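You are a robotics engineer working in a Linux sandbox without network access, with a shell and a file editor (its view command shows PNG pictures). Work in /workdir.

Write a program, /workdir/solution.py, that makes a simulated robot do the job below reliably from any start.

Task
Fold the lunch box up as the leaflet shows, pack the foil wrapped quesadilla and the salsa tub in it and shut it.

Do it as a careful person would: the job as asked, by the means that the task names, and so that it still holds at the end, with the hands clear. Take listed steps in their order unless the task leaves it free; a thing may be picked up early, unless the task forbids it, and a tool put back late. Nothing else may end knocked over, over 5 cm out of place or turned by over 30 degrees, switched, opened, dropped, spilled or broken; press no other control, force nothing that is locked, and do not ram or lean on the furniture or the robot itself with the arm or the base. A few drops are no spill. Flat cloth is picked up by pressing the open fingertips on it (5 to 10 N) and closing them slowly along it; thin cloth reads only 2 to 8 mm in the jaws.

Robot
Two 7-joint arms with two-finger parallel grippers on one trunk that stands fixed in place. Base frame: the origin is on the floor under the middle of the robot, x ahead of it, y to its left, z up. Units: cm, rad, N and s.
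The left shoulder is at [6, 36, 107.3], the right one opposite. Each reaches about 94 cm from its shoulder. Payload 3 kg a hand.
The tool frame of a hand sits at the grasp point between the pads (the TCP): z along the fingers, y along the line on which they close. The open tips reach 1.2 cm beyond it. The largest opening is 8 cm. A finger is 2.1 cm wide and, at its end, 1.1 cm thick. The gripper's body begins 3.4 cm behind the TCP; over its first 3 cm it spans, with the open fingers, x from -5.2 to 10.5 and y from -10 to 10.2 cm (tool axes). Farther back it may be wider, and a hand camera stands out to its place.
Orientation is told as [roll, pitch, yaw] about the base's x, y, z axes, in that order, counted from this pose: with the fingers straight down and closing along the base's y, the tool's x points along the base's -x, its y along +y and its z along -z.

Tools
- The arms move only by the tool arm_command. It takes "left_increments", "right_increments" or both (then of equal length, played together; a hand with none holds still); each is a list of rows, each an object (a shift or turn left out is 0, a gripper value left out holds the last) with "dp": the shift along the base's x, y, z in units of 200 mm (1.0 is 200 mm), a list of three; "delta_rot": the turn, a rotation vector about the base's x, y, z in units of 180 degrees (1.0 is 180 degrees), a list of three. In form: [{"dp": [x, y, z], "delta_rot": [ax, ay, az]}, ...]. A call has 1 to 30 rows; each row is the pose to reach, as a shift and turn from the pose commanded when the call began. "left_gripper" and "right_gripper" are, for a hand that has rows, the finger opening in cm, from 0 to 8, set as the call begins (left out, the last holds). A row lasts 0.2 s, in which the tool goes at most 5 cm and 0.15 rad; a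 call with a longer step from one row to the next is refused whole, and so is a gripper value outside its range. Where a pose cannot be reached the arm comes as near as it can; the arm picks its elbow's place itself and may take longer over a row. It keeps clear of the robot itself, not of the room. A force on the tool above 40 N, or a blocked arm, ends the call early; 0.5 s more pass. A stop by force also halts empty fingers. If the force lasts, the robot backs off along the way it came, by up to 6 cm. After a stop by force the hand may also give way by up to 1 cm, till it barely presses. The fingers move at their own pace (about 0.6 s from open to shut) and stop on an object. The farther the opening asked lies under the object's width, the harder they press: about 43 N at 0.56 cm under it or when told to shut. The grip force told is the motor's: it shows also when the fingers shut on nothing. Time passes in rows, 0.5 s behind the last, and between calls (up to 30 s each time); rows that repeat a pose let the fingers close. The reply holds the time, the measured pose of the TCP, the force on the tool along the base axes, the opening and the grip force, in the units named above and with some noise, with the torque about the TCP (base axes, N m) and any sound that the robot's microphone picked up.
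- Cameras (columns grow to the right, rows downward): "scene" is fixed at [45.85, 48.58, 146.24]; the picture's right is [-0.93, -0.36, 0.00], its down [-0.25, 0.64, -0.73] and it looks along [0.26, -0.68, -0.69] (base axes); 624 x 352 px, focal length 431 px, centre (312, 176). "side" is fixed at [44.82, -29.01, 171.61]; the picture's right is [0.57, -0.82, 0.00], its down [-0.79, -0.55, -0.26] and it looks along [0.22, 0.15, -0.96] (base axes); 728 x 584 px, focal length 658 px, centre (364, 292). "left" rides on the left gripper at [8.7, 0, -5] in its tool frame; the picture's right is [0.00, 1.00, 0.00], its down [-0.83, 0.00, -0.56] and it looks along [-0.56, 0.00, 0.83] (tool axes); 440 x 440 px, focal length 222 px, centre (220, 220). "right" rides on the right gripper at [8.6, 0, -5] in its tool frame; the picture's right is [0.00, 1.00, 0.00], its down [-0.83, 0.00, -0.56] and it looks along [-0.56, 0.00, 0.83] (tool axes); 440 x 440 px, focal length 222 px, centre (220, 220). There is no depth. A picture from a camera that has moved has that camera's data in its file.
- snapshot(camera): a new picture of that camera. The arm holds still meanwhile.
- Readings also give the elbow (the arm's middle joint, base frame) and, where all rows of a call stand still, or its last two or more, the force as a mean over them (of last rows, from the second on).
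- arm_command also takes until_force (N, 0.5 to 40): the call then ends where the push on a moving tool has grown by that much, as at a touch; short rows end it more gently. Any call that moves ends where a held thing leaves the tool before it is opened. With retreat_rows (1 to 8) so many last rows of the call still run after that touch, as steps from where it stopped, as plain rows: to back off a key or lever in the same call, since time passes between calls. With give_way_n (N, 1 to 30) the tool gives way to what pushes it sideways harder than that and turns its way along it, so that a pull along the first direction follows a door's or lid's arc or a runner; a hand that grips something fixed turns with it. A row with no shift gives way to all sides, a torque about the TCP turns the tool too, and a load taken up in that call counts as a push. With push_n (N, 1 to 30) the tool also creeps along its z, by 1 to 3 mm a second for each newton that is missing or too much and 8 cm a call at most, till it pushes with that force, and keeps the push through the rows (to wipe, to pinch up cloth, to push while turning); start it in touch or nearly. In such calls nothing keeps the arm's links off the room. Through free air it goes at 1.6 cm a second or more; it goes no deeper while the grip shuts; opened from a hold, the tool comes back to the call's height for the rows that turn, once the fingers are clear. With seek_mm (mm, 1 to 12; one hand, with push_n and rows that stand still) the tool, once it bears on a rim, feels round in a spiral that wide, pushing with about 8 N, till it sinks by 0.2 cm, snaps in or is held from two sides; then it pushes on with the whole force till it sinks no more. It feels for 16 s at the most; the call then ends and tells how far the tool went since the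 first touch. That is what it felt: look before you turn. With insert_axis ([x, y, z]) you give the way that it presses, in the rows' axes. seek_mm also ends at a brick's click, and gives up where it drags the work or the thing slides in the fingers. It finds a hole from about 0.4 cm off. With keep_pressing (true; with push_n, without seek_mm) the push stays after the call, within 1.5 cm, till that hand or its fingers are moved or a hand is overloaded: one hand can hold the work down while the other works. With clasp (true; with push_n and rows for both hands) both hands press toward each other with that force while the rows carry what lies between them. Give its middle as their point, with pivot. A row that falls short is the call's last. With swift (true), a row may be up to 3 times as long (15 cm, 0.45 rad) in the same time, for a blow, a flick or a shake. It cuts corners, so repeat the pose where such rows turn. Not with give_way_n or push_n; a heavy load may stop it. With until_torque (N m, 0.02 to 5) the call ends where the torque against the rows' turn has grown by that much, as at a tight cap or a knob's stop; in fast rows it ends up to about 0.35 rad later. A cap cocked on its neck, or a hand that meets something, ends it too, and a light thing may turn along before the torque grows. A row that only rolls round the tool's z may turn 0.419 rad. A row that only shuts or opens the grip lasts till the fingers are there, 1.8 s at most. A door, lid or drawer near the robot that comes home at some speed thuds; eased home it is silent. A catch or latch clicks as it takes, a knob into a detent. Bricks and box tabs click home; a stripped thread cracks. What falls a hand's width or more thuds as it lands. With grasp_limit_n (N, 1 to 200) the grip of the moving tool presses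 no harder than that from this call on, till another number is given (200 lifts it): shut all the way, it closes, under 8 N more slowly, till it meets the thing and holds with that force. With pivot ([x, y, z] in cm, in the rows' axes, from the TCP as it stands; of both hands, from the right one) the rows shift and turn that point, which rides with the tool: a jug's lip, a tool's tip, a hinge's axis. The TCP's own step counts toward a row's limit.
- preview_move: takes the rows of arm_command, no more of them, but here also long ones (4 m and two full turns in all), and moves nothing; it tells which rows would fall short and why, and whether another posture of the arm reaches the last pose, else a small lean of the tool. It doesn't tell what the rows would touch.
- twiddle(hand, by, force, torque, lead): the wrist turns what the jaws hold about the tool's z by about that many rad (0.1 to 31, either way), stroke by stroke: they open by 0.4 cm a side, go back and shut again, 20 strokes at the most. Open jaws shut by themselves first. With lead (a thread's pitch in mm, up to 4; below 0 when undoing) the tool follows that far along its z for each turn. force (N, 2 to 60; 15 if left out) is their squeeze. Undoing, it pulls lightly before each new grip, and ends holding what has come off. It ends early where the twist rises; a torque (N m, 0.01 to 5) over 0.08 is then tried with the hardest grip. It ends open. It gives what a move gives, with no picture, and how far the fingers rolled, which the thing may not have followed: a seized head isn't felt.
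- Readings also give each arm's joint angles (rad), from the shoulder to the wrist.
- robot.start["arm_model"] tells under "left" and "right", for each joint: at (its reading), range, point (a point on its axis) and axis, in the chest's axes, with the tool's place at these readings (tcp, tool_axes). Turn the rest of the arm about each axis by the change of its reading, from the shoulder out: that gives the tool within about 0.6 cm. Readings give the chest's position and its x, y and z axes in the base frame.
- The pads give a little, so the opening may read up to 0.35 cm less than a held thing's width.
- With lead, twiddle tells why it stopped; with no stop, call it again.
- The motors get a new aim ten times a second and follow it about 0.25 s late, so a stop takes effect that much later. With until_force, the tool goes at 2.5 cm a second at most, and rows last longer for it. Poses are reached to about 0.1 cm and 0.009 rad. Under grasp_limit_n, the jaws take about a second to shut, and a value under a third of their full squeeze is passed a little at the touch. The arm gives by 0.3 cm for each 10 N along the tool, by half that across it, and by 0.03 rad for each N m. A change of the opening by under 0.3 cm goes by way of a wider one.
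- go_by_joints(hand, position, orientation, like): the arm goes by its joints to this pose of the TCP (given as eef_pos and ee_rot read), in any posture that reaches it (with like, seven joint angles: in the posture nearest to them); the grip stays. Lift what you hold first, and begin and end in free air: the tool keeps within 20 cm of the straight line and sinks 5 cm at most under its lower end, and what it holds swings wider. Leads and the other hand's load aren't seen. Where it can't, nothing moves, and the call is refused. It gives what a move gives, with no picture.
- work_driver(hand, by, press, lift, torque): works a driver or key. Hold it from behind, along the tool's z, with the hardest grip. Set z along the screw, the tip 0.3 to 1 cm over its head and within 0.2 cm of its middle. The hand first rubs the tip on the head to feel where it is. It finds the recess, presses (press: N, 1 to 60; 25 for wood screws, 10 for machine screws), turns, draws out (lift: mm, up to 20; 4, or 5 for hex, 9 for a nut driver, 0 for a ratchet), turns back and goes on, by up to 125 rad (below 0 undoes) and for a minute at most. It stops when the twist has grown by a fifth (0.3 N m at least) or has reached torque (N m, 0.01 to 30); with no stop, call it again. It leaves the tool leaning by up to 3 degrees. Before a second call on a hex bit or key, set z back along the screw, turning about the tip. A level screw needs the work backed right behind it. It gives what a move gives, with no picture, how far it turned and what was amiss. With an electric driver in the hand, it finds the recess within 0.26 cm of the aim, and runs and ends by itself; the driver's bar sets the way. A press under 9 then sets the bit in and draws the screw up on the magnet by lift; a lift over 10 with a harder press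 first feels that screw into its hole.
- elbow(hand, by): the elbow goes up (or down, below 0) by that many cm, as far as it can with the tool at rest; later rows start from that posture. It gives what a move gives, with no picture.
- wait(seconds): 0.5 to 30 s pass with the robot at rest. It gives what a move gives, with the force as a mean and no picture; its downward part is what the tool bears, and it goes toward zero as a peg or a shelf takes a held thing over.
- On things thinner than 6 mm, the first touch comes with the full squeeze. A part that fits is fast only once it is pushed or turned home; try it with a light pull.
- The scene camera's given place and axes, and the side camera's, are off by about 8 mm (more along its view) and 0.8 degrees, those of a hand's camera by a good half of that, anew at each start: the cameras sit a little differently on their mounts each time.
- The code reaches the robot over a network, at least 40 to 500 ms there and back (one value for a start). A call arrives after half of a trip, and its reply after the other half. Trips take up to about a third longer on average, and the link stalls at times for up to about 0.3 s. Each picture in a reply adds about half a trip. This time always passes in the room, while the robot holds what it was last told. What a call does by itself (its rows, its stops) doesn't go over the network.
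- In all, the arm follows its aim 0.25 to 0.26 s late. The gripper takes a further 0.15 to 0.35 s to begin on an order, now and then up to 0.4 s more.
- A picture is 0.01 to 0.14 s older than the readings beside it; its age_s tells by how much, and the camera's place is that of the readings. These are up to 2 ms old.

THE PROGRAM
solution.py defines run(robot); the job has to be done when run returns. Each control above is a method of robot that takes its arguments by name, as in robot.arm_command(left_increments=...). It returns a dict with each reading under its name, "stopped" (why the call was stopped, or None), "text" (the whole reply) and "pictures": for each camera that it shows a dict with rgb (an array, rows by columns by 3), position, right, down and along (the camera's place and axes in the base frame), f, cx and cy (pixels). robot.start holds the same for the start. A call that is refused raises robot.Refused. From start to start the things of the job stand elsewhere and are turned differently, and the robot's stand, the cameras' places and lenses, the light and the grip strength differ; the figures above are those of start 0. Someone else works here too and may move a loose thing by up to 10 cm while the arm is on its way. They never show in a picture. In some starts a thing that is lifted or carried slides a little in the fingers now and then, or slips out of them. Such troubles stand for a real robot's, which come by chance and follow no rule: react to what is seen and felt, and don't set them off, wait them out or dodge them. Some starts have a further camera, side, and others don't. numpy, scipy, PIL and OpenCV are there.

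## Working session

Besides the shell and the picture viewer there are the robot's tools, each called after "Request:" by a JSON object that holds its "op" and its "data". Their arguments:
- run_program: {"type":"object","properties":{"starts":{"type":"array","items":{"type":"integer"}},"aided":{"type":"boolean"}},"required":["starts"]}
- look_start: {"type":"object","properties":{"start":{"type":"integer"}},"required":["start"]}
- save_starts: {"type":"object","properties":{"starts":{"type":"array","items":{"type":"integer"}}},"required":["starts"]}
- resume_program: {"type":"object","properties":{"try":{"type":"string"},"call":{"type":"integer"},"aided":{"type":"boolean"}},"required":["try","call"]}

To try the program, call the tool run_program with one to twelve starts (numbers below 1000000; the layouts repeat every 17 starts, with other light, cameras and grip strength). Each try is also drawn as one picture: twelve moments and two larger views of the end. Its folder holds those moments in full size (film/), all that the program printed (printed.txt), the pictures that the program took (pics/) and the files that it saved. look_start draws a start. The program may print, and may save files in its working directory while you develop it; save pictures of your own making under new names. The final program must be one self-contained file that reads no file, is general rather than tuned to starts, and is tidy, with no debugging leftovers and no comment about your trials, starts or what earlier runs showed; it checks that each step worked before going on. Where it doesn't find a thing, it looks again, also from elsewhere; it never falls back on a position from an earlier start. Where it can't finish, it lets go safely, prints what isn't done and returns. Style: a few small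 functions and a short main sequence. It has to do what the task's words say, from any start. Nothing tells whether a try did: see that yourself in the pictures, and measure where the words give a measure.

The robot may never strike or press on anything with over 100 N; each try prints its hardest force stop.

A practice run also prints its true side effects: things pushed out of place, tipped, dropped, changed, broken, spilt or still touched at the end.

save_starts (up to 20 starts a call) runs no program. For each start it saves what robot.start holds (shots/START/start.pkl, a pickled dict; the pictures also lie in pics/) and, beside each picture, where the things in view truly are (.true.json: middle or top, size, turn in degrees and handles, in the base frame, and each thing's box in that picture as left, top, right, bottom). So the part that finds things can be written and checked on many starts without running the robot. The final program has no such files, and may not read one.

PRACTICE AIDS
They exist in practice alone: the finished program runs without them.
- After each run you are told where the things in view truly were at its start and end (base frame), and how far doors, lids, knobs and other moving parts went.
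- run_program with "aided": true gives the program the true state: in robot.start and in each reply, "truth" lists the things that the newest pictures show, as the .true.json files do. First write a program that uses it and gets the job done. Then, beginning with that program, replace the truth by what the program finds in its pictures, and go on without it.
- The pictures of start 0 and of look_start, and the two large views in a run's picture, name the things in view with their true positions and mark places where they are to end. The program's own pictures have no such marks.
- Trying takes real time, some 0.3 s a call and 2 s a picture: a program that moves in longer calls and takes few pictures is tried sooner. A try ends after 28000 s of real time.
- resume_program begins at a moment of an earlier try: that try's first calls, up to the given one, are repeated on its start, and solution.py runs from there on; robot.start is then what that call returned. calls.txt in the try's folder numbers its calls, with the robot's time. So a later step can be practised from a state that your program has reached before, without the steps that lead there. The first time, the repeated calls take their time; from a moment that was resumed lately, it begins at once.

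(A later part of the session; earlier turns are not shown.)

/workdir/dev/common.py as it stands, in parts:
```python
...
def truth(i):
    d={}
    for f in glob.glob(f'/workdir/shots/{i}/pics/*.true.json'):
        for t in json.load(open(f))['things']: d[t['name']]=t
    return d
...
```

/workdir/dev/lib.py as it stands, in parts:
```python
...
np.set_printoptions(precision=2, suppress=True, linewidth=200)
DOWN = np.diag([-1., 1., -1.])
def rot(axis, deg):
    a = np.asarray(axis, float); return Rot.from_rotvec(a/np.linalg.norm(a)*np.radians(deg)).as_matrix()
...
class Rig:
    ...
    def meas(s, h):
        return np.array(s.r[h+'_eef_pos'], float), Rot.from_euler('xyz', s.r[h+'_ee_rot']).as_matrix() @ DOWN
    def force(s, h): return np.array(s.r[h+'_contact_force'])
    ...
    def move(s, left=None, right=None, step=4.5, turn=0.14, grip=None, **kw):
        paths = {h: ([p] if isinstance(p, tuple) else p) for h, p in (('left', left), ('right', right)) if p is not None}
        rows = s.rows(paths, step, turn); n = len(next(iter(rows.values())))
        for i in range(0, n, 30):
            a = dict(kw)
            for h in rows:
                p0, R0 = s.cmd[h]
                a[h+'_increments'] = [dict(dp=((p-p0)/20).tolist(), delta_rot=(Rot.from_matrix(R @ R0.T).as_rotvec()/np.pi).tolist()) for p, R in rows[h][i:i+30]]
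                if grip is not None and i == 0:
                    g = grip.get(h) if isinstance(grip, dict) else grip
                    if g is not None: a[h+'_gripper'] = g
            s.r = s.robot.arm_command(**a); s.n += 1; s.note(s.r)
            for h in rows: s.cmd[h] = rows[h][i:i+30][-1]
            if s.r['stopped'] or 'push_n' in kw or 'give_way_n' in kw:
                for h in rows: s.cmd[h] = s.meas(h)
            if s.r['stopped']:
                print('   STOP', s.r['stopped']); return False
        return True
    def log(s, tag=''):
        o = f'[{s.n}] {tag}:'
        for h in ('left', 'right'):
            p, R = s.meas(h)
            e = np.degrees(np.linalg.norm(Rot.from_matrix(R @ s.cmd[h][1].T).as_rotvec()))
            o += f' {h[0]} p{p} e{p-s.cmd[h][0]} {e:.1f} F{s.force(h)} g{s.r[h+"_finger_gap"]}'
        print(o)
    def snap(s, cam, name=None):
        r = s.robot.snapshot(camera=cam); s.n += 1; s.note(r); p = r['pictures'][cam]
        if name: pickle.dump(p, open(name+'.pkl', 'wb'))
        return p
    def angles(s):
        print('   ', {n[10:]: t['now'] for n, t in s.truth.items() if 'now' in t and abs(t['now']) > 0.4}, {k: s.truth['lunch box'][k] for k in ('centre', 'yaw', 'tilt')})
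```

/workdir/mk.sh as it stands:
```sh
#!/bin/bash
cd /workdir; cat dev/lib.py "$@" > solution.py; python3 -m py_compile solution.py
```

View /tmp/a.png

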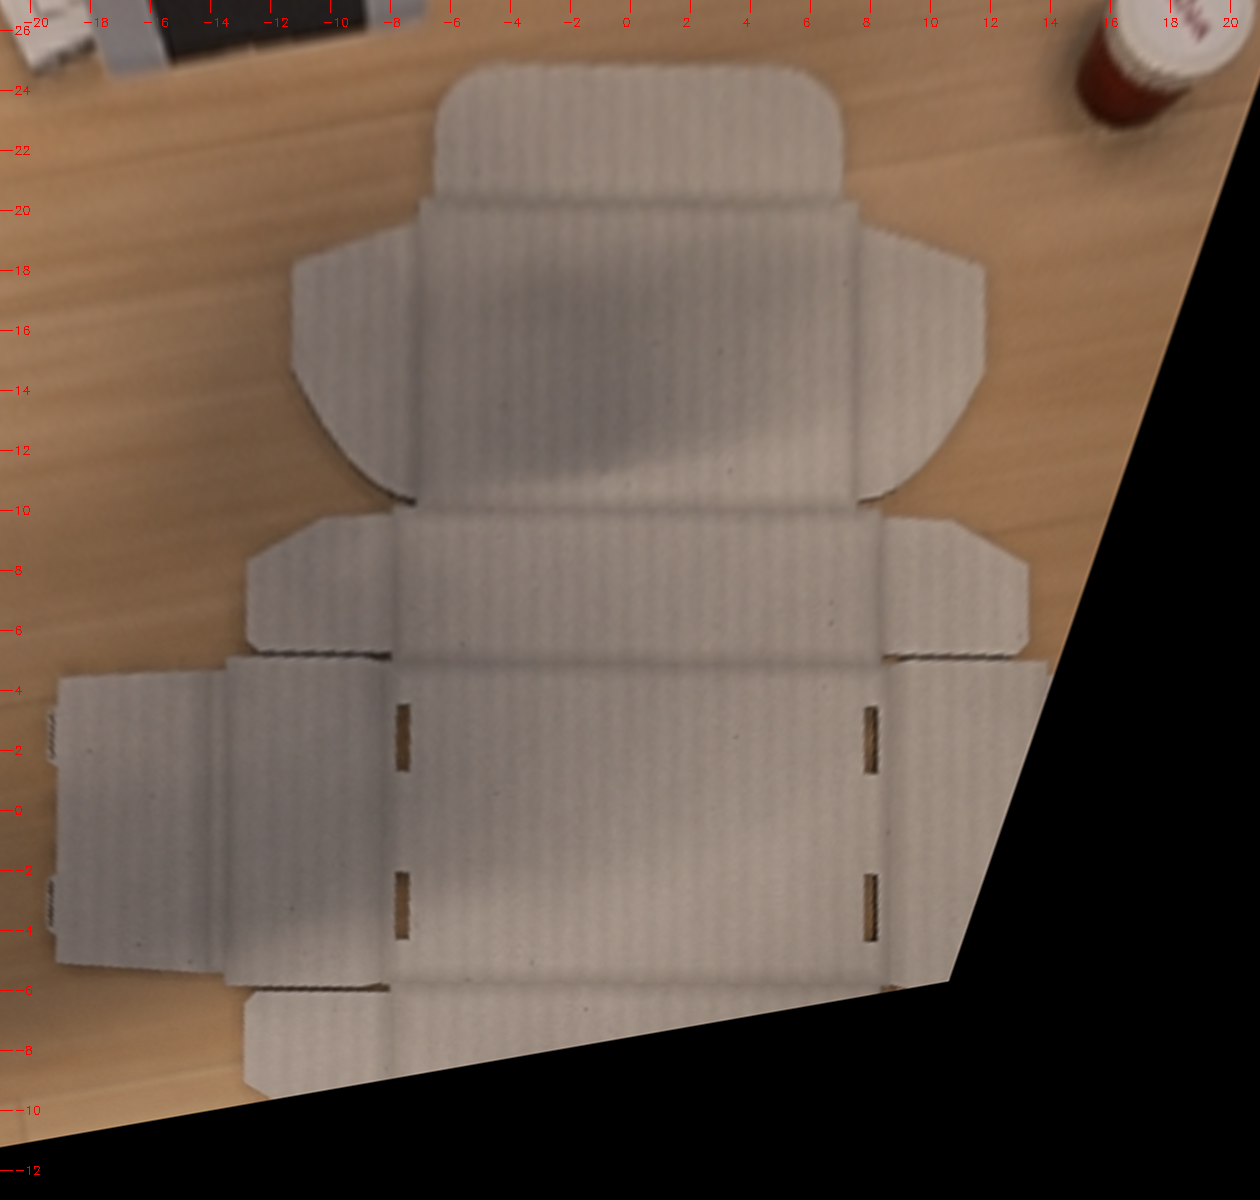

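View /workdir/runs/002_start5/film.png

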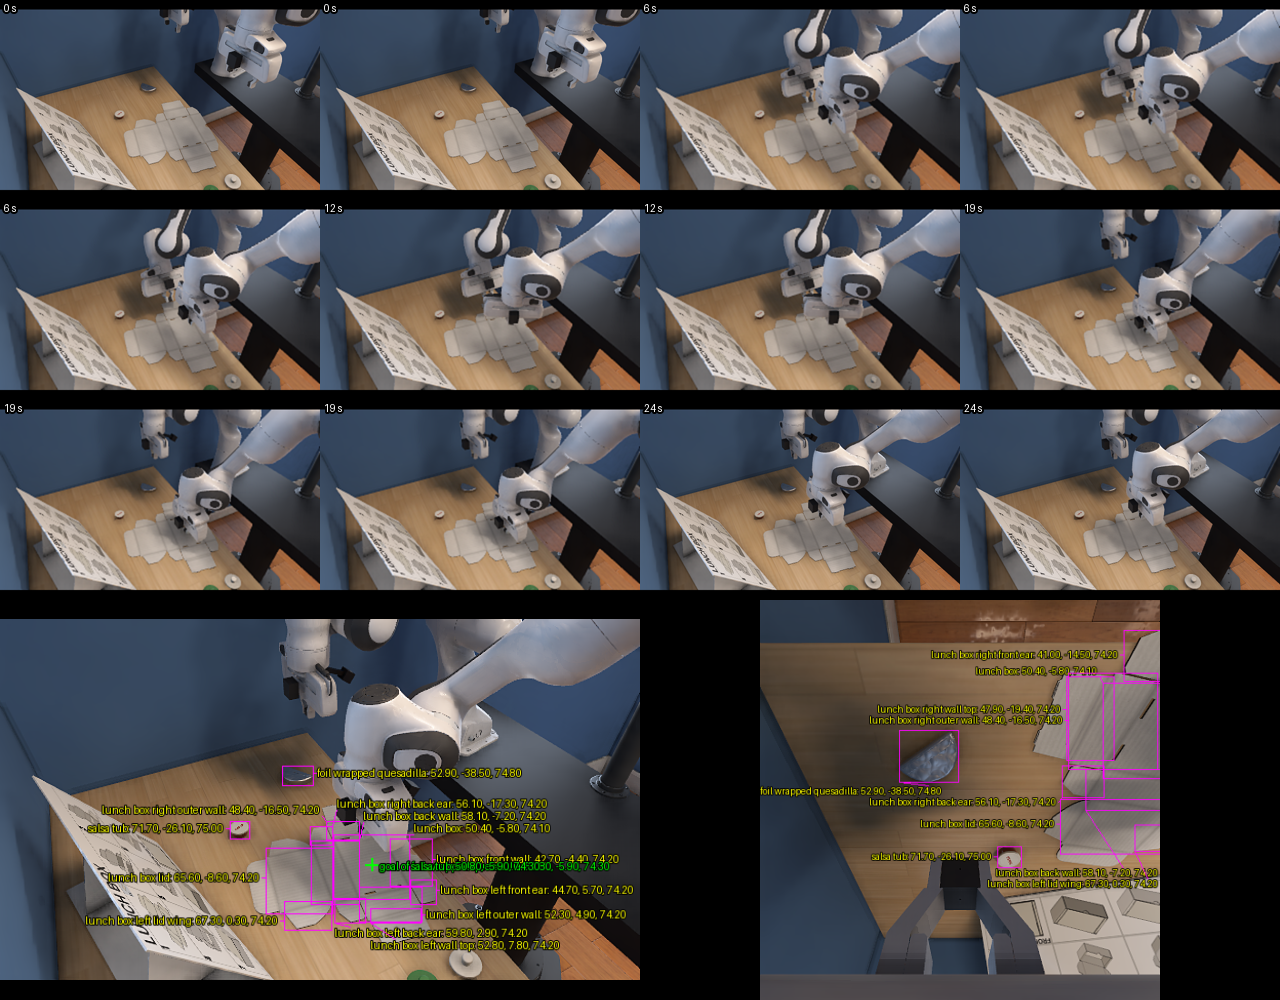

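```bash
cd /workdir; cat >> dev/lib.py <<'E'
class Box:
    def __init__(s, c, yaw, z=74.0):
        s.o = np.array([c[0], c[1], z]); s.R = rot(Z, yaw); s.yaw = yaw
    def pose(s, p, R, tip=(0, 0, 1.2)):
        Rw = s.R @ R
        return s.o + s.R @ np.asarray(p, float) - Rw @ np.asarray(tip, float), Rw
    def local(s, p): return s.R.T @ (np.asarray(p) - s.o)
def hand(cam, lean=0., roll=0.):
    """box-frame orientation; cam: azimuth (deg) of the camera side; lean>0: wrist leans away from the camera side"""
    return rot(Z, cam+180) @ rot(Y, lean) @ rot(X, roll) @ DOWN
def truebox(g):
    t = g.truth['lunch box']; return Box(t['centre'], t['yaw'])
def hold(g, h, n=4, **kw): return g.move(**{h: [g.cmd[h]]*n}, **kw)
def shift(g, h, d, **kw): return g.move(**{h: (g.cmd[h][0]+np.asarray(d, float), g.cmd[h][1])}, **kw)
E
cat > dev/e2.py <<'E'
def run(robot):
    g = Rig(robot); B = truebox(g)
    H = hand(-90, 0)
    g.move(left=B.pose([0,0,5], H), grip=0)
    g.move(left=B.pose([0,0,0.3-0.25], H), step=1); hold(g,'left'); g.log('press')
    for k in range(3):
        shift(g,'left',[1,0,0],step=0.5); g.log('drag'); g.angles()
    g.snap('side'); g.angles()
    shift(g,'left',[0,0,4]); 
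    g.move(left=B.pose([0,0,4], H), grip=8); hold(g,'left')
    g.move(left=B.pose([0,0,0.3-0.25], H), step=1); hold(g,'left'); g.log('press open')
    for k in range(3):
        shift(g,'left',[1,0,0],step=0.5); g.log('drag'); g.angles()
    g.snap('side'); g.angles(); B = truebox(g)
    shift(g,'left',[0,0,4]); 
    H = hand(-90, 30)
    g.move(left=B.pose([0,3.5,4], H, (-1.05,0,1.2)))
    g.move(left=B.pose([0,3.5,0.6], H, (-1.05,0,1.2))); hold(g,'left'); g.log('above')
    shift(g,'left',[0,0,-1],until_force=4,step=0.1); g.log('touch'); shift(g,'left',[0,0,-0.3]); hold(g,'left'); g.log('held')
    L = hand(-90, 0); T=(-1.05,0,1.2)
    g.move(right=B.pose([4,-16,12], L, T), grip=0); g.log('r')
    g.move(right=B.pose([4,-11.2,3], L, T)); g.move(right=B.pose([4,-11.2,0.05], L, T),step=1); hold(g,'right'); g.log('r down')
    g.move(right=B.pose([4,-9.5,0.05], L, T),step=0.1,until_force=2); g.log('r touch')
    p,R=g.meas('right'); q=B.local(p+R@np.array(T)); print(q)
    r=-5.27-q[1]-0.06
    for a in (0,3,6,10,15,22,30,40,50):
        g.move(right=[B.pose([4,-5.27-r*np.cos(np.radians(a)),0.05+r*np.sin(np.radians(a))], L, T)]*3); g.log(a); g.angles()
    g.snap('side'); g.snap('left'); g.angles()
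E
./mk.sh dev/e2.py
```

```text
(no output)
```

Request:
{"op": "run_program", "data": {"starts": [5], "aided": true}}

```text
start 5: the program ran to its end; ended at 45 s after 39 calls; force stops 2, the hardest at 40 N; side effects: lunch is still touched; picture: runs/003_start5/film.png
truly, at the start (base frame, cm): lunch box middle [50.2, -5.8, 74.1], turned -100.0 degrees; foil wrapped quesadilla middle [52.9, -38.5, 74.8], turned -56.0 degrees; lunch box inside top [50.6, -5.8, 74.3], turned -100.0 degrees; salsa tub middle [71.7, -26.1, 75.0], turned -157.0 degrees; lunch box left front ear middle [44.5, 5.7, 74.1], turned to -0.0 degrees (shut 90.0, open 0.0); lunch box front wall middle [42.5, -4.4, 74.1], turned to 0.0 degrees (shut 90.0, open 0.0); lunch box left outer wall middle [52.1, 5.0, 74.1], turned to -0.0 degrees (shut 90.0, open 0.0); lunch box left wall top middle [52.6, 7.8, 74.1], turned to 0.0 degrees (shut 90.0, open 0.0); lunch box left inner wall middle [53.1, 10.6, 74.1], turned to 0.0 degrees (shut 90.0, open 0.0); white lid middle [48.0, 21.2, 75.2], turned 90.0 degrees; lunch box right inner wall middle [47.2, -22.1, 74.1], turned to 0.0 degrees (shut 90.0, open 0.0); lunch box right wall top middle [47.7, -19.3, 74.1], turned to 0.0 degrees (shut 90.0, open 0.0); lunch box left back ear middle [59.6, 3.0, 74.1], turned to 0.0 degrees (shut 90.0, open 0.0); lunch box right front ear middle [40.8, -14.5, 74.1], turned to -0.0 degrees (shut 90.0, open 0.0); green lid middle [56.8, 21.2, 75.2], turned 90.0 degrees; lunch box right outer wall middle [48.3, -16.5, 74.1], turned to -0.0 degrees (shut 90.0, open 0.0)
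truly, at the end (base frame, cm): lunch box middle [50.6, -6.0, 74.1], turned -100.0 degrees; foil wrapped quesadilla middle [52.9, -38.5, 74.8], turned -56.0 degrees; lunch box inside top [51.0, -6.1, 74.3], turned -100.0 degrees; salsa tub middle [71.7, -26.1, 75.0], turned -157.0 degrees; lunch box back wall middle [58.3, -7.3, 74.2], turned to 0.0 degrees (shut 90.0, open 0.0); lunch box front wall middle [43.0, -4.7, 74.2], turned to 0.0 degrees (shut 90.0, open 0.0); lunch box right front ear middle [41.3, -14.8, 74.2], turned to 0.0 degrees (shut 90.0, open 0.0); lunch box left back ear middle [59.9, 2.8, 74.2], turned to 0.0 degrees (shut 90.0, open 0.0); lunch box left outer wall middle [52.5, 4.7, 74.2], turned to 0.0 degrees (shut 90.0, open 0.0); lunch box right back ear middle [56.4, -17.4, 74.2], turned to 0.0 degrees (shut 90.0, open 0.0); lunch box right outer wall middle [48.8, -16.7, 74.2], turned to 0.0 degrees (shut 90.0, open 0.0); lunch box lid middle [65.9, -8.6, 74.2], turned to 0.0 degrees (shut 90.0, open 0.0); lunch box left wall top middle [53.0, 7.6, 74.2], turned to -0.0 degrees (shut 90.0, open 0.0); lunch box right wall top middle [48.3, -19.6, 74.2], turned to -0.0 degrees (shut 90.0, open 0.0); lunch box left front ear middle [44.8, 5.4, 74.2], turned to 0.0 degrees (shut 90.0, open 0.0); lunch box left lid wing middle [67.5, 0.3, 74.2], turned to 0.0 degrees (shut 90.0, open 0.0)
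truly, parts that move: lunch box left front ear turns from 90 (shut) to 0 (open) degrees: -0 at the start, -0 to -0 on the way, 0 at the end; lunch box front wall turns from 90 (shut) to 0 (open) degrees: 0 at the start, 0 to 0.1 on the way, 0 at the end; lunch box left outer wall turns from 90 (shut) to 0 (open) degrees: -0 at the start, -0 to -0 on the way, 0 at the end; lunch box left wall top turns from 90 (shut) to 0 (open) degrees: 0 at the start, 0 to 0 on the way, -0 at the end; lunch box left inner wall turns from 90 (shut) to 0 (open) degrees: 0 at the start, 0 to 0 on the way, -0 at the end; lunch box right inner wall turns from 90 (shut) to 0 (open) degrees: 0 at the start, 0 to 0 on the way, 0 at the end; lunch box right wall top turns from 90 (shut) to 0 (open) degrees: 0 at the start, 0 to 0 on the way, -0 at the end; lunch box left back ear turns from 90 (shut) to 0 (open) degrees: 0 at the start, 0 to 0 on the way, 0 at the end
 g0.0
[27] r down: l p[53.76 -6.43 75.84] e[ 0.03 -0.02  0.28] 0.1 F[-0.7  0.6  6.1] g8.02 r p[37.69 -7.71 75.29] e[-0.05  0.    0.04] 0.0 F[-0.1 -0.1  0.7] g0.0
   STOP stopped in row 12 (right hand): the force on the tool changed by as much as was asked; the commanded pose now lies on the row's line, as far along as the tool got
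[28] r touch: l p[53.79 -6.45 75.85] e[ 0.06 -0.04  0.29] 0.1 F[1.4 0.2 0. ] g8.02 r p[38.68 -7.9  75.25] e[0. 0. 0.] 0.0 F[ 0.7 -0.2 -0.4] g0.0
[  4.02 -10.24   0.05]
[29] 0: l p[53.78 -6.46 75.85] e[ 0.05 -0.05  0.29] 0.1 F[-0.4  0.5  1.3] g8.02 r p[38.66 -7.9  75.25] e[-0.08 -0.01  0.  ] 0.0 F[0.1 0.  0.2] g0.0
    {} {'centre': [50.6, -6.0, 74.2], 'yaw': -100.0, 'tilt': 0}
[30] 3: l p[53.78 -6.46 75.85] e[ 0.05 -0.05  0.29] 0.1 F[-0.1 -0.9  0.2] g8.02 r p[38.73 -7.93 75.49] e[-0.02 -0.04 -0.02] 0.0 F[-0.4  0.6 -0.1] g0.0
    {} {'centre': [50.6, -6.0, 74.1], 'yaw': -100.0, 'tilt': 0}
[31] 6: l p[53.78 -6.46 75.85] e[ 0.05 -0.05  0.29] 0.1 F[-0.4  0.   0.3] g8.02 r p[38.76 -7.87 75.74] e[-0.01  0.02 -0.02] 0.0 F[ 0.9 -0.2 -0.7] g0.0
    {} {'centre': [50.6, -6.0, 74.1], 'yaw': -100.0, 'tilt': 0}
[32] 10: l p[53.77 -6.46 75.85] e[ 0.04 -0.05  0.29] 0.1 F[-0.1  0.6  0.8] g8.02 r p[38.84 -7.92 76.02] e[ 0.02 -0.02 -0.08] 0.0 F[-0.3 -1.  -0.2] g0.0
    {} {'centre': [50.6, -6.0, 74.1], 'yaw': -100.0, 'tilt': 0}
[33] 15: l p[53.77 -6.46 75.85] e[ 0.04 -0.05  0.29] 0.1 F[-0.8  0.   1.6] g8.02 r p[38.92 -7.97 76.47] e[ 0.01 -0.05 -0.05] 0.0 F[-0.9  0.3 -0.7] g0.0
    {} {'centre': [50.6, -6.0, 74.1], 'yaw': -100.0, 'tilt': 0}
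[34] 22: l p[53.77 -6.46 75.85] e[ 0.04 -0.05  0.29] 0.1 F[ 0.6 -0.6  0.8] g8.02 r p[39.15 -7.97 77.09] e[ 0.05 -0.02 -0.  ] 0.0 F[-0.2  0.  -0.4] g0.0
    {} {'centre': [50.6, -6.0, 74.1], 'yaw': -100.0, 'tilt': 0}
[35] 30: l p[53.77 -6.45 75.85] e[ 0.04 -0.04  0.29] 0.1 F[0.3 0.3 1.1] g8.02 r p[39.4  -8.   77.69] e[ 0.01  0.   -0.02] 0.1 F[ 0.2 -0.2 -0.6] g0.0
    {} {'centre': [50.6, -6.0, 74.1], 'yaw': -100.0, 'tilt': 0}
[36] 40: l p[53.77 -6.45 75.85] e[ 0.04 -0.04  0.29] 0.1 F[-1.6  0.7  0.4] g8.02 r p[39.82 -8.04 78.46] e[-0.05  0.05  0.05] 0.0 F[-0.2 -0.5 -0.2] g0.0
    {} {'centre': [50.6, -6.0, 74.1], 'yaw': -100.0, 'tilt': 0}
[37] 50: l p[53.77 -6.46 75.85] e[ 0.04 -0.05  0.29] 0.1 F[-0.3  1.2  0.4] g8.02 r p[40.44 -8.2  79.04] e[-0.03 -0.01  0.03] 0.0 F[ 0.6 -0.7  0.2] g0.0
    {} {'centre': [50.6, -6.0, 74.1], 'yaw': -100.0, 'tilt': 0}
    {} {'centre': [50.6, -6.0, 74.1], 'yaw': -100.0, 'tilt': 0}
```

```bash
cd /workdir; cat $(ls -d runs/* | tail -1)/printed.txt | cut -c1-220
```

```text
   STOP stopped in row 5 (left hand): the force on the tool passed its limit at 40 N (the readings are from after the stop); the commanded pose is now the measured one
[3] press: l p[50.11 -5.78 75.5 ] e[ 0.   -0.04 -0.06] 0.1 F[-0.1  0.4  0.1] g0.02 r p[ 41.05 -35.63 106.92] e[0. 0. 0.] 0.0 F[0.  0.7 0.3] g7.98
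[4] drag: l p[51.1  -5.77 75.55] e[-0.01 -0.03 -0.01] 0.1 F[-0.4  0.1 -0.1] g0.02 r p[ 41.05 -35.63 106.92] e[0. 0. 0.] 0.0 F[ 0.4 -0.3  0.5] g7.98
    {} {'centre': [50.2, -5.8, 74.2], 'yaw': -100.0, 'tilt': 0}
[5] drag: l p[52.12 -5.81 75.5 ] e[ 0.01 -0.07 -0.06] 0.0 F[-0.2 -0.4  0.2] g0.02 r p[ 41.04 -35.63 106.92] e[-0.01  0.    0.  ] 0.0 F[0.  1.4 0.6] g7.98
    {} {'centre': [50.2, -5.8, 74.1], 'yaw': -100.0, 'tilt': 0}
[6] drag: l p[53.05 -5.72 75.51] e[-0.06  0.02 -0.05] 0.1 F[0.1 0.3 0.7] g0.02 r p[ 41.05 -35.63 106.92] e[0. 0. 0.] 0.0 F[ 0.1  0.1 -0.7] g7.98
    {} {'centre': [50.2, -5.8, 74.1], 'yaw': -100.0, 'tilt': 0}
    {} {'centre': [50.2, -5.8, 74.1], 'yaw': -100.0, 'tilt': 0}
   STOP stopped in row 1 (left hand): the force on the tool passed its limit at 40 N (the readings are from after the stop); the commanded pose is now the measured one
[12] press open: l p[50.18 -5.81 75.5 ] e[0. 0. 0.] 0.0 F[-1.1  0.2  0.9] g8.01 r p[ 41.05 -35.63 106.92] e[0. 0. 0.] 0.0 F[ 0.1  0.4 -0.6] g7.98
[13] drag: l p[51.22 -5.83 75.53] e[ 0.04 -0.02  0.03] 0.0 F[ 0.9 -0.2 -0.4] g8.02 r p[ 41.05 -35.63 106.92] e[0. 0. 0.] 0.0 F[ 0.9  0.  -0.7] g7.98
    {} {'centre': [50.3, -5.9, 74.2], 'yaw': -100.0, 'tilt': 0}
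[14] drag: l p[52.19 -5.88 75.49] e[ 0.01 -0.07 -0.01] 0.1 F[-0.1 -0.4  3.9] g8.01 r p[ 41.04 -35.62 106.92] e[-0.01  0.01  0.  ] 0.0 F[0.4 0.1 0. ] g7.98
    {} {'centre': [50.4, -5.9, 74.1], 'yaw': -100.0, 'tilt': 0}
[15] drag: l p[53.21 -5.76 75.52] e[0.03 0.05 0.02] 0.0 F[ 0.2 -0.2 -0.1] g8.02 r p[ 41.05 -35.64 106.91] e[ 0.   -0.01 -0.01] 0.0 F[0.7 0.8 0.4] g7.98
    {} {'centre': [50.5, -5.9, 74.1], 'yaw': -100.0, 'tilt': 0}
    {} {'centre': [50.5, -5.9, 74.1], 'yaw': -100.0, 'tilt': 0}
[20] above: l p[53.65 -6.51 76.13] e[ 0.01 -0.06 -0.03] 0.2 F[ 0.2 -0.5  0.2] g8.02 r p[ 41.05 -35.63 106.92] e[0. 0. 0.] 0.0 F[-0.1 -0.1 -0.9] g7.98
   STOP stopped in row 6 (left hand): the force on the tool changed by as much as was asked; the commanded pose now lies on the row's line, as far along as the tool got
[21] touch: l p[53.73 -6.41 75.86] e[0. 0. 0.] 0.0 F[-0.2  0.   0.3] g8.02 r p[ 41.05 -35.63 106.92] e[0. 0. 0.] 0.0 F[ 0.6  0.5 -0.1] g7.98
[23] held: l p[53.74 -6.42 75.84] e[ 0.01 -0.01  0.28] 0.1 F[-2.6  1.8  6.8] g8.02 r p[ 41.03 -35.63 106.93] e[-0.02  0.    0.01] 0.0 F[ 0.4 -0.1 -0.9] g7.98
[24] r: l p[53.76 -6.44 75.84] e[ 0.03 -0.03  0.28] 0.1 F[-0.1  0.4  6.4] g8.02 r p[32.86 -6.98 87.22] e[-0.15 -0.1   0.02] 0.2 F[0.5 0.1 0.3] g0.0
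[27] r down: l p[53.76 -6.43 75.84] e[ 0.03 -0.02  0.28] 0.1 F[-0.7  0.6  6.1] g8.02 r p[37.69 -7.71 75.29] e[-0.05  0.    0.04] 0.0 F[-0.1 -0.1  0.7] g0.0
   STOP stopped in row 12 (right hand): the force on the tool changed by as much as was asked; the commanded pose now lies on the row's line, as far along as the tool got
[28] r touch: l p[53.79 -6.45 75.85] e[ 0.06 -0.04  0.29] 0.1 F[1.4 0.2 0. ] g8.02 r p[38.68 -7.9  75.25] e[0. 0. 0.] 0.0 F[ 0.7 -0.2 -0.4] g0.0
[  4.02 -10.24   0.05]
[29] 0: l p[53.78 -6.46 75.85] e[ 0.05 -0.05  0.29] 0.1 F[-0.4  0.5  1.3] g8.02 r p[38.66 -7.9  75.25] e[-0.08 -0.01  0.  ] 0.0 F[0.1 0.  0.2] g0.0
    {} {'centre': [50.6, -6.0, 74.2], 'yaw': -100.0, 'tilt': 0}
[30] 3: l p[53.78 -6.46 75.85] e[ 0.05 -0.05  0.29] 0.1 F[-0.1 -0.9  0.2] g8.02 r p[38.73 -7.93 75.49] e[-0.02 -0.04 -0.02] 0.0 F[-0.4  0.6 -0.1] g0.0
    {} {'centre': [50.6, -6.0, 74.1], 'yaw': -100.0, 'tilt': 0}
[31] 6: l p[53.78 -6.46 75.85] e[ 0.05 -0.05  0.29] 0.1 F[-0.4  0.   0.3] g8.02 r p[38.76 -7.87 75.74] e[-0.01  0.02 -0.02] 0.0 F[ 0.9 -0.2 -0.7] g0.0
    {} {'centre': [50.6, -6.0, 74.1], 'yaw': -100.0, 'tilt': 0}
[32] 10: l p[53.77 -6.46 75.85] e[ 0.04 -0.05  0.29] 0.1 F[-0.1  0.6  0.8] g8.02 r p[38.84 -7.92 76.02] e[ 0.02 -0.02 -0.08] 0.0 F[-0.3 -1.  -0.2] g0.0
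    {} {'centre': [50.6, -6.0, 74.1], 'yaw': -100.0, 'tilt': 0}
[33] 15: l p[53.77 -6.46 75.85] e[ 0.04 -0.05  0.29] 0.1 F[-0.8  0.   1.6] g8.02 r p[38.92 -7.97 76.47] e[ 0.01 -0.05 -0.05] 0.0 F[-0.9  0.3 -0.7] g0.0
    {} {'centre': [50.6, -6.0, 74.1], 'yaw': -100.0, 'tilt': 0}
[34] 22: l p[53.77 -6.46 75.85] e[ 0.04 -0.05  0.29] 0.1 F[ 0.6 -0.6  0.8] g8.02 r p[39.15 -7.97 77.09] e[ 0.05 -0.02 -0.  ] 0.0 F[-0.2  0.  -0.4] g0.0
    {} {'centre': [50.6, -6.0, 74.1], 'yaw': -100.0, 'tilt': 0}
[35] 30: l p[53.77 -6.45 75.85] e[ 0.04 -0.04  0.29] 0.1 F[0.3 0.3 1.1] g8.02 r p[39.4  -8.   77.69] e[ 0.01  0.   -0.02] 0.1 F[ 0.2 -0.2 -0.6] g0.0
    {} {'centre': [50.6, -6.0, 74.1], 'yaw': -100.0, 'tilt': 0}
[36] 40: l p[53.77 -6.45 75.85] e[ 0.04 -0.04  0.29] 0.1 F[-1.6  0.7  0.4] g8.02 r p[39.82 -8.04 78.46] e[-0.05  0.05  0.05] 0.0 F[-0.2 -0.5 -0.2] g0.0
    {} {'centre': [50.6, -6.0, 74.1], 'yaw': -100.0, 'tilt': 0}
[37] 50: l p[53.77 -6.46 75.85] e[ 0.04 -0.05  0.29] 0.1 F[-0.3  1.2  0.4] g8.02 r p[40.44 -8.2  79.04] e[-0.03 -0.01  0.03] 0.0 F[ 0.6 -0.7  0.2] g0.0
    {} {'centre': [50.6, -6.0, 74.1], 'yaw': -100.0, 'tilt': 0}
    {} {'centre': [50.6, -6.0, 74.1], 'yaw': -100.0, 'tilt': 0}
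```

```bash
cd /workdir; python3 - <<'E'
s=open('dev/lib.py').read()
s=s.replace("DOWN = np.diag","LOG = open('log.txt', 'w')\ndef say(*a): print(*a, file=LOG, flush=True)\nDOWN = np.diag",1)
s=s.replace("print('   STOP', s.r['stopped'])","say('   STOP', s.r['stopped'][:75])")
a=s.index("    def log(s"); b=s.index("    def snap(")
s=s[:a]+'''    def log(s, tag='', hands='lr', B=None):
        o = f'[{s.n}] {tag}:'
        f = lambda v, n=2: ' '.join(f'{x:.{n}f}' for x in v)
        for h in ('left', 'right'):
            if h[0] not in hands: continue
            p, R = s.meas(h); F = s.force(h); d = p-s.cmd[h][0]
            e = np.degrees(np.linalg.norm(Rot.from_matrix(R @ s.cmd[h][1].T).as_rotvec()))
            if B: p, F, d = B.local(p), B.R.T @ F, B.R.T @ d
            o += f' {h[0]}[{f(p)}] F[{f(F,1)}]' + (f' e[{f(d)}] {e:.1f}d' if np.linalg.norm(d) > .15 or e > 1 else '')
        say(o + s.astr())
    def astr(s):
        if not s.truth: return ''
        ab = lambda n: ''.join(w[0] for w in n[10:].split()).upper() if n != 'lunch box lid' else 'LID'
        b = s.truth['lunch box']
        return ' | ' + ' '.join(f"{ab(n)}={t['now']:.0f}" for n, t in sorted(s.truth.items()) if 'now' in t and abs(t['now']) > 0.5) + f" @{b['centre'][0]},{b['centre'][1]},{b['yaw']:.0f}" + (f" tilt{b['tilt']}" if b['tilt'] else '')
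'''+s[b:]
a=s.index("    def angles(s"); b=s.index("class Box")
s=s[:a]+s[b:]
open('dev/lib.py','w').write(s)
E
cat > lg.sh <<'E'
#!/bin/bash
cd /workdir; d=$(ls -d runs/* | tail -${1:-1}); for x in $d; do echo $x; cat $x/log.txt; done
E
chmod +x lg.sh
cat > dev/e2.py <<'E'
def run(robot):
    g = Rig(robot); B = truebox(g)
    H = hand(-90, 0)
    g.move(left=B.pose([0,0,5], H), grip=8)
    g.move(left=B.pose([0,0,0.6], H), step=2); hold(g,'left',5,push_n=5); g.log('press','l')
    shift(g,'left',[2,0,0],step=0.3,push_n=5); g.log('drag','l')
    p,R=g.cmd['left']; g.move(left=(p,rot(Z,10)@R),turn=0.03,push_n=5); g.log('turn','l'); say(g.r['left_wrist_torque'])
    shift(g,'left',[0,0,4]); B = truebox(g)
    H = hand(-90, 30)
    g.move(left=B.pose([0,3.5,4], H, (-1.05,0,1.2)))
    g.move(left=B.pose([0,3.5,0.6], H, (-1.05,0,1.2))); 
    hold(g,'left',8,push_n=15,keep_pressing=True,insert_axis=[0,0,-1]); g.log('held',B=B); say(g.r['text'].split('\n')[-1])
    L = hand(-90, 0); T=(-1.05,0,1.2)
    g.move(right=B.pose([4,-16,12], L, T), grip=0); g.log('r',B=B)
    g.move(right=B.pose([4,-10.8,3], L, T)); g.move(right=B.pose([4,-10.8,0.05], L, T),step=1); hold(g,'right'); g.log('r down',B=B)
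    V=(B.R@Y).tolist()
    hold(g,'right',8,push_n=3,insert_axis=V); g.log('r touch',B=B);say(g.r['text'].split('\n')[-1])
    for k in range(6):
        shift(g,'right',[0,0,0.4],step=0.08,push_n=3,insert_axis=V); g.log(k,B=B)
    g.snap('side'); g.snap('left'); g.log()
E
./mk.sh dev/e2.py
```

```text
(no output)
```

Request:
{"op": "run_program", "data": {"starts": [5], "aided": true}}

```text
start 5: the program ran to its end; ended at 34 s after 22 calls; force stops 0; side effects: lunch is still touched; picture: runs/004_start5/film.png
truly, at the start (base frame, cm): lunch box middle [50.2, -5.8, 74.1], turned -100.0 degrees; foil wrapped quesadilla middle [52.9, -38.5, 74.8], turned -56.0 degrees; lunch box inside top [50.6, -5.8, 74.3], turned -100.0 degrees; salsa tub middle [71.7, -26.1, 75.0], turned -157.0 degrees; lunch box left front ear middle [44.5, 5.7, 74.1], turned to -0.0 degrees (shut 90.0, open 0.0); lunch box front wall middle [42.5, -4.4, 74.1], turned to 0.0 degrees (shut 90.0, open 0.0); lunch box left outer wall middle [52.1, 5.0, 74.1], turned to -0.0 degrees (shut 90.0, open 0.0); lunch box left wall top middle [52.6, 7.8, 74.1], turned to 0.0 degrees (shut 90.0, open 0.0); lunch box left inner wall middle [53.1, 10.6, 74.1], turned to 0.0 degrees (shut 90.0, open 0.0); white lid middle [48.0, 21.2, 75.2], turned 90.0 degrees; lunch box right inner wall middle [47.2, -22.1, 74.1], turned to 0.0 degrees (shut 90.0, open 0.0); lunch box right wall top middle [47.7, -19.3, 74.1], turned to 0.0 degrees (shut 90.0, open 0.0); lunch box left back ear middle [59.6, 3.0, 74.1], turned to 0.0 degrees (shut 90.0, open 0.0); lunch box right front ear middle [40.8, -14.5, 74.1], turned to -0.0 degrees (shut 90.0, open 0.0); green lid middle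 [56.8, 21.2, 75.2], turned 90.0 degrees; lunch box right outer wall middle [48.3, -16.5, 74.1], turned to -0.0 degrees (shut 90.0, open 0.0)
truly, at the end (base frame, cm): lunch box middle [50.9, -6.0, 74.1], turned -99.0 degrees; foil wrapped quesadilla middle [52.9, -38.5, 74.8], turned -56.0 degrees; lunch box inside top [51.3, -6.1, 74.3], turned -99.0 degrees; salsa tub middle [71.7, -26.1, 75.0], turned -157.0 degrees; lunch box back wall middle [58.6, -7.2, 74.1], turned to 0.0 degrees (shut 90.0, open 0.0); lunch box front wall middle [43.2, -4.8, 74.2], turned to 0.4 degrees (shut 90.0, open 0.0); lunch box right front ear middle [41.8, -15.0, 74.2], turned to 0.0 degrees (shut 90.0, open 0.0); lunch box right back ear middle [56.9, -17.3, 74.2], turned to 0.0 degrees (shut 90.0, open 0.0); lunch box left back ear middle [60.0, 3.0, 74.2], turned to 0.0 degrees (shut 90.0, open 0.0); lunch box right outer wall middle [49.2, -16.8, 74.2], turned to 0.0 degrees (shut 90.0, open 0.0); lunch box left outer wall middle [52.6, 4.8, 74.2], turned to 0.0 degrees (shut 90.0, open 0.0); lunch box lid middle [66.2, -8.4, 74.2], turned to -0.0 degrees (shut 90.0, open 0.0); lunch box right wall top middle [48.8, -19.6, 74.2], turned to -0.0 degrees (shut 90.0, open 0.0); lunch box left wall top middle [53.0, 7.6, 74.2], turned to -0.0 degrees (shut 90.0, open 0.0); lunch box left front ear middle [44.9, 5.3, 74.2], turned to 0.0 degrees (shut 90.0, open 0.0); lunch box right lid wing middle [64.9, -17.3, 74.2], turned to 0.0 degrees (shut 90.0, open 0.0)
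truly, parts that move: lunch box left front ear turns from 90 (shut) to 0 (open) degrees: -0 at the start, -0 to -0 on the way, 0 at the end; lunch box front wall turns from 90 (shut) to 0 (open) degrees: 0 at the start, 0 to 0.4 on the way, 0.4 at the end; lunch box left outer wall turns from 90 (shut) to 0 (open) degrees: -0 at the start, -0 to 0.1 on the way, 0 at the end; lunch box left wall top turns from 90 (shut) to 0 (open) degrees: 0 at the start, 0 to 0 on the way, -0 at the end; lunch box left inner wall turns from 90 (shut) to 0 (open) degrees: 0 at the start, 0 to 0 on the way, -0 at the end; lunch box right inner wall turns from 90 (shut) to 0 (open) degrees: 0 at the start, 0 to 0 on the way, -0 at the end; lunch box right wall top turns from 90 (shut) to 0 (open) degrees: 0 at the start, 0 to 0 on the way, -0 at the end; lunch box left back ear turns from 90 (shut) to 0 (open) degrees: 0 at the start, 0 to 0 on the way, 0 at the end
```

```bash
cd /workdir; ./lg.sh
```

```text
runs/004_start5
[3] press: l[50.17 -5.83 75.51] F[-1.2 2.8 9.5] |  @50.2,-5.8,-100
[4] drag: l[52.12 -5.76 75.49] F[-1.0 0.3 3.5] |  @50.8,-5.9,-100
[5] turn: l[52.15 -5.76 75.49] F[0.6 0.5 3.0] |  @50.8,-5.9,-99
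[-0.03, 0.02, -0.1]
[9] held: l[0.09 3.20 1.82] F[-3.1 -3.2 14.9] r[30.88 -5.01 32.93] F[0.7 -0.3 -0.2] |  @50.8,-6.0,-99
chest axes: [[1.0, 0.0, 0.0003], [0.0, 1.0, -0.0001], [-0.0003, 0.0001, 1.0]]
[10] r: l[0.10 3.21 1.82] F[-3.2 -3.0 14.8] r[4.10 -17.16 13.18] F[-0.1 0.2 0.4] e[0.10 -0.11 -0.02] 0.3d |  @50.8,-6.0,-99
[13] r down: l[0.11 3.22 1.82] F[-2.3 -2.8 13.8] r[4.01 -11.82 1.25] F[0.3 0.5 -0.3] |  @50.8,-6.0,-99
[14] r touch: l[0.11 3.24 1.82] F[-2.2 -2.1 15.5] r[4.06 -11.32 1.28] F[0.1 -3.1 0.7] |  @50.9,-6.0,-99
chest axes: [[1.0, 0.0, 0.0004], [0.0, 1.0, -0.0001], [-0.0004, 0.0001, 1.0]]
[15] 0: l[0.15 3.29 1.82] F[-2.2 -0.7 15.5] r[4.03 -11.18 1.64] F[-0.5 -0.4 0.3] |  @50.9,-6.0,-99
[16] 1: l[0.15 3.29 1.82] F[-1.7 -1.0 15.6] r[4.08 -10.55 2.07] F[-0.8 -0.2 -0.1] |  @50.9,-6.0,-99
[17] 2: l[0.15 3.29 1.82] F[-1.7 -1.6 15.6] r[4.05 -9.91 2.52] F[-0.9 1.3 -0.3] |  @50.9,-6.0,-99
[18] 3: l[0.15 3.29 1.82] F[-2.1 -1.5 15.9] r[4.02 -9.29 2.86] F[-0.6 0.6 -0.2] |  @50.9,-6.0,-99
[19] 4: l[0.15 3.29 1.82] F[-1.8 -0.8 14.8] r[4.04 -8.93 3.13] F[0.5 1.1 0.4] |  @50.9,-6.0,-99
[20] 5: l[0.15 3.29 1.82] F[-1.4 -0.6 13.9] r[4.05 -8.83 3.18] F[-0.5 -0.3 -0.1] |  @50.9,-6.0,-99
[22] : l[54.03 -6.56 75.82] F[-0.4 1.5 13.9] r[41.44 -8.52 77.18] F[-0.2 0.5 -0.1] |  @50.9,-6.0,-99
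```

```bash
cd /workdir; cat > dev/e2.py <<'E'
def run(robot):
    g = Rig(robot); B = truebox(g)
    H = hand(-90, 0)
    g.move(left=B.pose([0,0,5], H), grip=0)
    g.move(left=B.pose([0,0,0.6], H), step=2); hold(g,'left',8,push_n=15); g.log('press','l')
    for k in range(3):
        shift(g,'left',[0.5,0,0],step=0.1,push_n=15); g.log('drag','l')
    shift(g,'left',[0,0,4]); B = truebox(g)
    H = hand(-90, 30)
    g.move(left=B.pose([-3,3.5,4], H, (-1.05,0,1.2)))
    g.move(left=B.pose([-3,3.5,0.6], H, (-1.05,0,1.2))); 
    hold(g,'left',8,push_n=28,keep_pressing=True,insert_axis=[0,0,-1]); g.log('held',B=B)
    V=(B.R@Y).tolist()
    g.move(right=B.pose([4,-16,12], hand(-90,0)), grip=0)
    def test(name,L,T,N,grip,u=3):
        B=truebox(g)
        g.move(right=B.pose([u,-10.9,3], L, T),grip=grip); g.move(right=B.pose([u,-10.9,0.06], L, T),step=1); 
        hold(g,'right',8,push_n=N,insert_axis=V); g.log(name,B=B)
        for k in range(4):
            shift(g,'right',[0,0,0.15],step=0.03,push_n=N,insert_axis=V); g.log(k,'r',B=B)
            if B.local(g.meas('right')[0]+g.meas('right')[1]@np.array(T))[1]>-9.8: break
        shift(g,'right',-1.5*np.array(V)); g.log('off','r',B=B); shift(g,'right',[0,0,3])
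    test('side8',hand(-90,0),(-1.05,0,1.2),8,0)
    test('side8 lean-8',hand(-90,-8),(-1.05,0,1.2+0.3),8,0)
    test('side8 lean+15',hand(-90,15),(-1.05,0,1.2),8,0)
    g.snap('side'); g.log()
E
./mk.sh dev/e2.py
```

```text
(no output)
```

Request:
{"op": "run_program", "data": {"starts": [5], "aided": true}}

```text
start 5: the program ran to its end; ended at 49 s after 36 calls; force stops 2, the hardest at 40 N; side effects: lunch is still touched; picture: runs/005_start5/film.png
truly, at the start (base frame, cm): lunch box middle [50.2, -5.8, 74.1], turned -100.0 degrees; foil wrapped quesadilla middle [52.9, -38.5, 74.8], turned -56.0 degrees; lunch box inside top [50.6, -5.8, 74.3], turned -100.0 degrees; salsa tub middle [71.7, -26.1, 75.0], turned -157.0 degrees; lunch box left front ear middle [44.5, 5.7, 74.1], turned to -0.0 degrees (shut 90.0, open 0.0); lunch box front wall middle [42.5, -4.4, 74.1], turned to 0.0 degrees (shut 90.0, open 0.0); lunch box left outer wall middle [52.1, 5.0, 74.1], turned to -0.0 degrees (shut 90.0, open 0.0); lunch box left wall top middle [52.6, 7.8, 74.1], turned to 0.0 degrees (shut 90.0, open 0.0); lunch box left inner wall middle [53.1, 10.6, 74.1], turned to 0.0 degrees (shut 90.0, open 0.0); white lid middle [48.0, 21.2, 75.2], turned 90.0 degrees; lunch box right inner wall middle [47.2, -22.1, 74.1], turned to 0.0 degrees (shut 90.0, open 0.0); lunch box right wall top middle [47.7, -19.3, 74.1], turned to 0.0 degrees (shut 90.0, open 0.0); lunch box left back ear middle [59.6, 3.0, 74.1], turned to 0.0 degrees (shut 90.0, open 0.0); lunch box right front ear middle [40.8, -14.5, 74.1], turned to -0.0 degrees (shut 90.0, open 0.0); green lid middle [56.8, 21.2, 75.2], turned 90.0 degrees; lunch box right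 outer wall middle [48.3, -16.5, 74.1], turned to -0.0 degrees (shut 90.0, open 0.0)
truly, at the end (base frame, cm): lunch box middle [51.7, -6.5, 74.1], turned -98.0 degrees; foil wrapped quesadilla middle [52.9, -38.5, 74.8], turned -56.0 degrees; lunch box inside top [52.1, -6.6, 74.3], turned -98.0 degrees; salsa tub middle [71.7, -26.1, 75.0], turned -157.0 degrees; lunch box back wall middle [59.5, -7.6, 74.1], turned to 0.0 degrees (shut 90.0, open 0.0); lunch box front wall middle [44.0, -5.5, 74.2], turned to 0.7 degrees (shut 90.0, open 0.0); lunch box left outer wall middle [53.2, 4.3, 74.2], turned to 0.1 degrees (shut 90.0, open 0.0); lunch box left back ear middle [60.7, 2.6, 74.2], turned to 0.1 degrees (shut 90.0, open 0.0); lunch box right front ear middle [42.7, -15.6, 74.2], turned to 0.0 degrees (shut 90.0, open 0.0); lunch box left wall top middle [53.6, 7.2, 74.2], turned to -0.0 degrees (shut 90.0, open 0.0); lunch box lid middle [67.0, -8.6, 74.2], turned to -0.0 degrees (shut 90.0, open 0.0); lunch box left front ear middle [45.5, 4.7, 74.2], turned to 0.0 degrees (shut 90.0, open 0.0); lunch box left lid wing middle [68.3, 0.3, 74.2], turned to 0.0 degrees (shut 90.0, open 0.0); lunch box left inner wall middle [54.0, 10.0, 74.2], turned to -0.0 degrees (shut 90.0, open 0.0); lunch box right back ear middle [57.9, -17.7, 74.2], turned to 0.0 degrees (shut 90.0, open 0.0); lunch box right outer wall middle [50.2, -17.3, 74.2], turned to 0.0 degrees (shut 90.0, open 0.0)
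truly, parts that move: lunch box left front ear turns from 90 (shut) to 0 (open) degrees: -0 at the start, -0 to -0 on the way, 0 at the end; lunch box front wall turns from 90 (shut) to 0 (open) degrees: 0 at the start, 0 to 3.6 on the way, 0.7 at the end; lunch box left outer wall turns from 90 (shut) to 0 (open) degrees: -0 at the start, -0 to 0.1 on the way, 0.1 at the end; lunch box left wall top turns from 90 (shut) to 0 (open) degrees: 0 at the start, 0 to 0 on the way, -0 at the end; lunch box left inner wall turns from 90 (shut) to 0 (open) degrees: 0 at the start, 0 to 0 on the way, -0 at the end; lunch box right inner wall turns from 90 (shut) to 0 (open) degrees: 0 at the start, 0 to 0 on the way, -0 at the end; lunch box right wall top turns from 90 (shut) to 0 (open) degrees: 0 at the start, 0 to 0 on the way, -0 at the end; lunch box left back ear turns from 90 (shut) to 0 (open) degrees: 0 at the start, 0 to 0.1 on the way, 0.1 at the end
```

```bash
cd /workdir; ./lg.sh
```

```text
runs/005_start5
   STOP stopped in row 3 (left hand): the force on the tool passed its limit at 40 
[3] press: l[50.21 -5.83 75.50] F[0.1 1.0 -0.2] |  @50.2,-5.8,-100
   STOP stopped in row 5 (left hand): the force on the tool passed its limit at 40 
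[4] drag: l[50.46 -5.97 75.50] F[-0.5 0.2 1.8] |  @50.4,-5.9,-100
[5] drag: l[50.82 -6.19 75.48] F[-4.4 1.8 15.0] |  @50.7,-6.1,-100
[6] drag: l[51.29 -6.20 75.49] F[-5.7 0.5 12.4] |  @51.0,-6.1,-100
[10] held: l[-3.12 3.34 1.79] F[-5.3 -8.6 27.7] r[30.81 -4.74 32.96] F[0.0 -0.1 0.3] |  @51.2,-6.2,-100
[14] side8: l[-3.14 3.34 1.83] F[-2.9 -4.3 28.8] e[0.04 0.21 0.04] 0.4d r[3.17 -11.18 1.21] F[0.7 -7.3 2.7] |  @51.4,-6.3,-100
[15] 0: r[3.18 -11.11 1.22] F[2.9 -8.4 -0.1] |  @51.4,-6.3,-100
[16] 1: r[3.22 -11.07 1.42] F[2.1 -8.8 0.2] | FW=2 @51.5,-6.3,-99
[17] 2: r[3.23 -11.01 1.57] F[2.1 -6.5 -0.5] | FW=4 @51.5,-6.4,-99
[18] 3: r[3.18 -10.62 1.87] F[0.0 0.5 -0.9] | FW=1 @51.5,-6.4,-99
[19] off: r[3.14 -12.14 1.90] F[0.4 0.2 0.0] | FW=1 @51.5,-6.4,-99
[23] side8 lean-8: l[-3.24 3.25 1.82] F[-2.2 -1.1 25.8] e[0.04 0.40 0.03] 0.6d r[2.95 -11.34 1.27] F[-0.5 -6.7 0.0] | FW=1 @51.6,-6.4,-98
[24] 0: r[2.98 -10.86 1.47] F[0.5 0.1 -0.3] | FW=1 @51.7,-6.5,-98
[25] off: r[3.03 -12.40 1.51] F[-0.6 -0.1 0.1] | FW=1 @51.7,-6.5,-98
[29] side8 lean+15: l[-3.23 3.15 1.81] F[-3.2 -0.8 28.0] e[0.07 0.45 0.02] 0.7d r[2.82 -12.02 2.53] F[0.6 0.4 -0.6] | FW=1 @51.7,-6.5,-98
[30] 0: r[2.87 -11.89 2.56] F[0.4 0.1 0.0] | FW=1 @51.7,-6.5,-98
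[31] 1: r[2.87 -11.89 2.56] F[0.0 0.5 0.5] | FW=1 @51.7,-6.5,-98
[32] 2: r[2.89 -11.76 2.50] F[0.9 -0.1 0.7] | FW=1 @51.7,-6.5,-98
[33] 3: r[2.89 -11.76 2.50] F[0.5 -0.1 -0.2] | FW=1 @51.7,-6.5,-98
[34] off: r[2.83 -13.24 2.54] F[0.1 -0.5 1.0] | FW=1 @51.7,-6.5,-98
[36] : l[55.27 -3.74 75.81] F[0.5 2.6 29.3] e[0.44 -0.13 0.02] 0.7d r[38.23 -7.31 79.59] F[0.5 0.6 0.1] e[0.06 0.15 0.09] 0.1d | FW=1 @51.7,-6.5,-98
```

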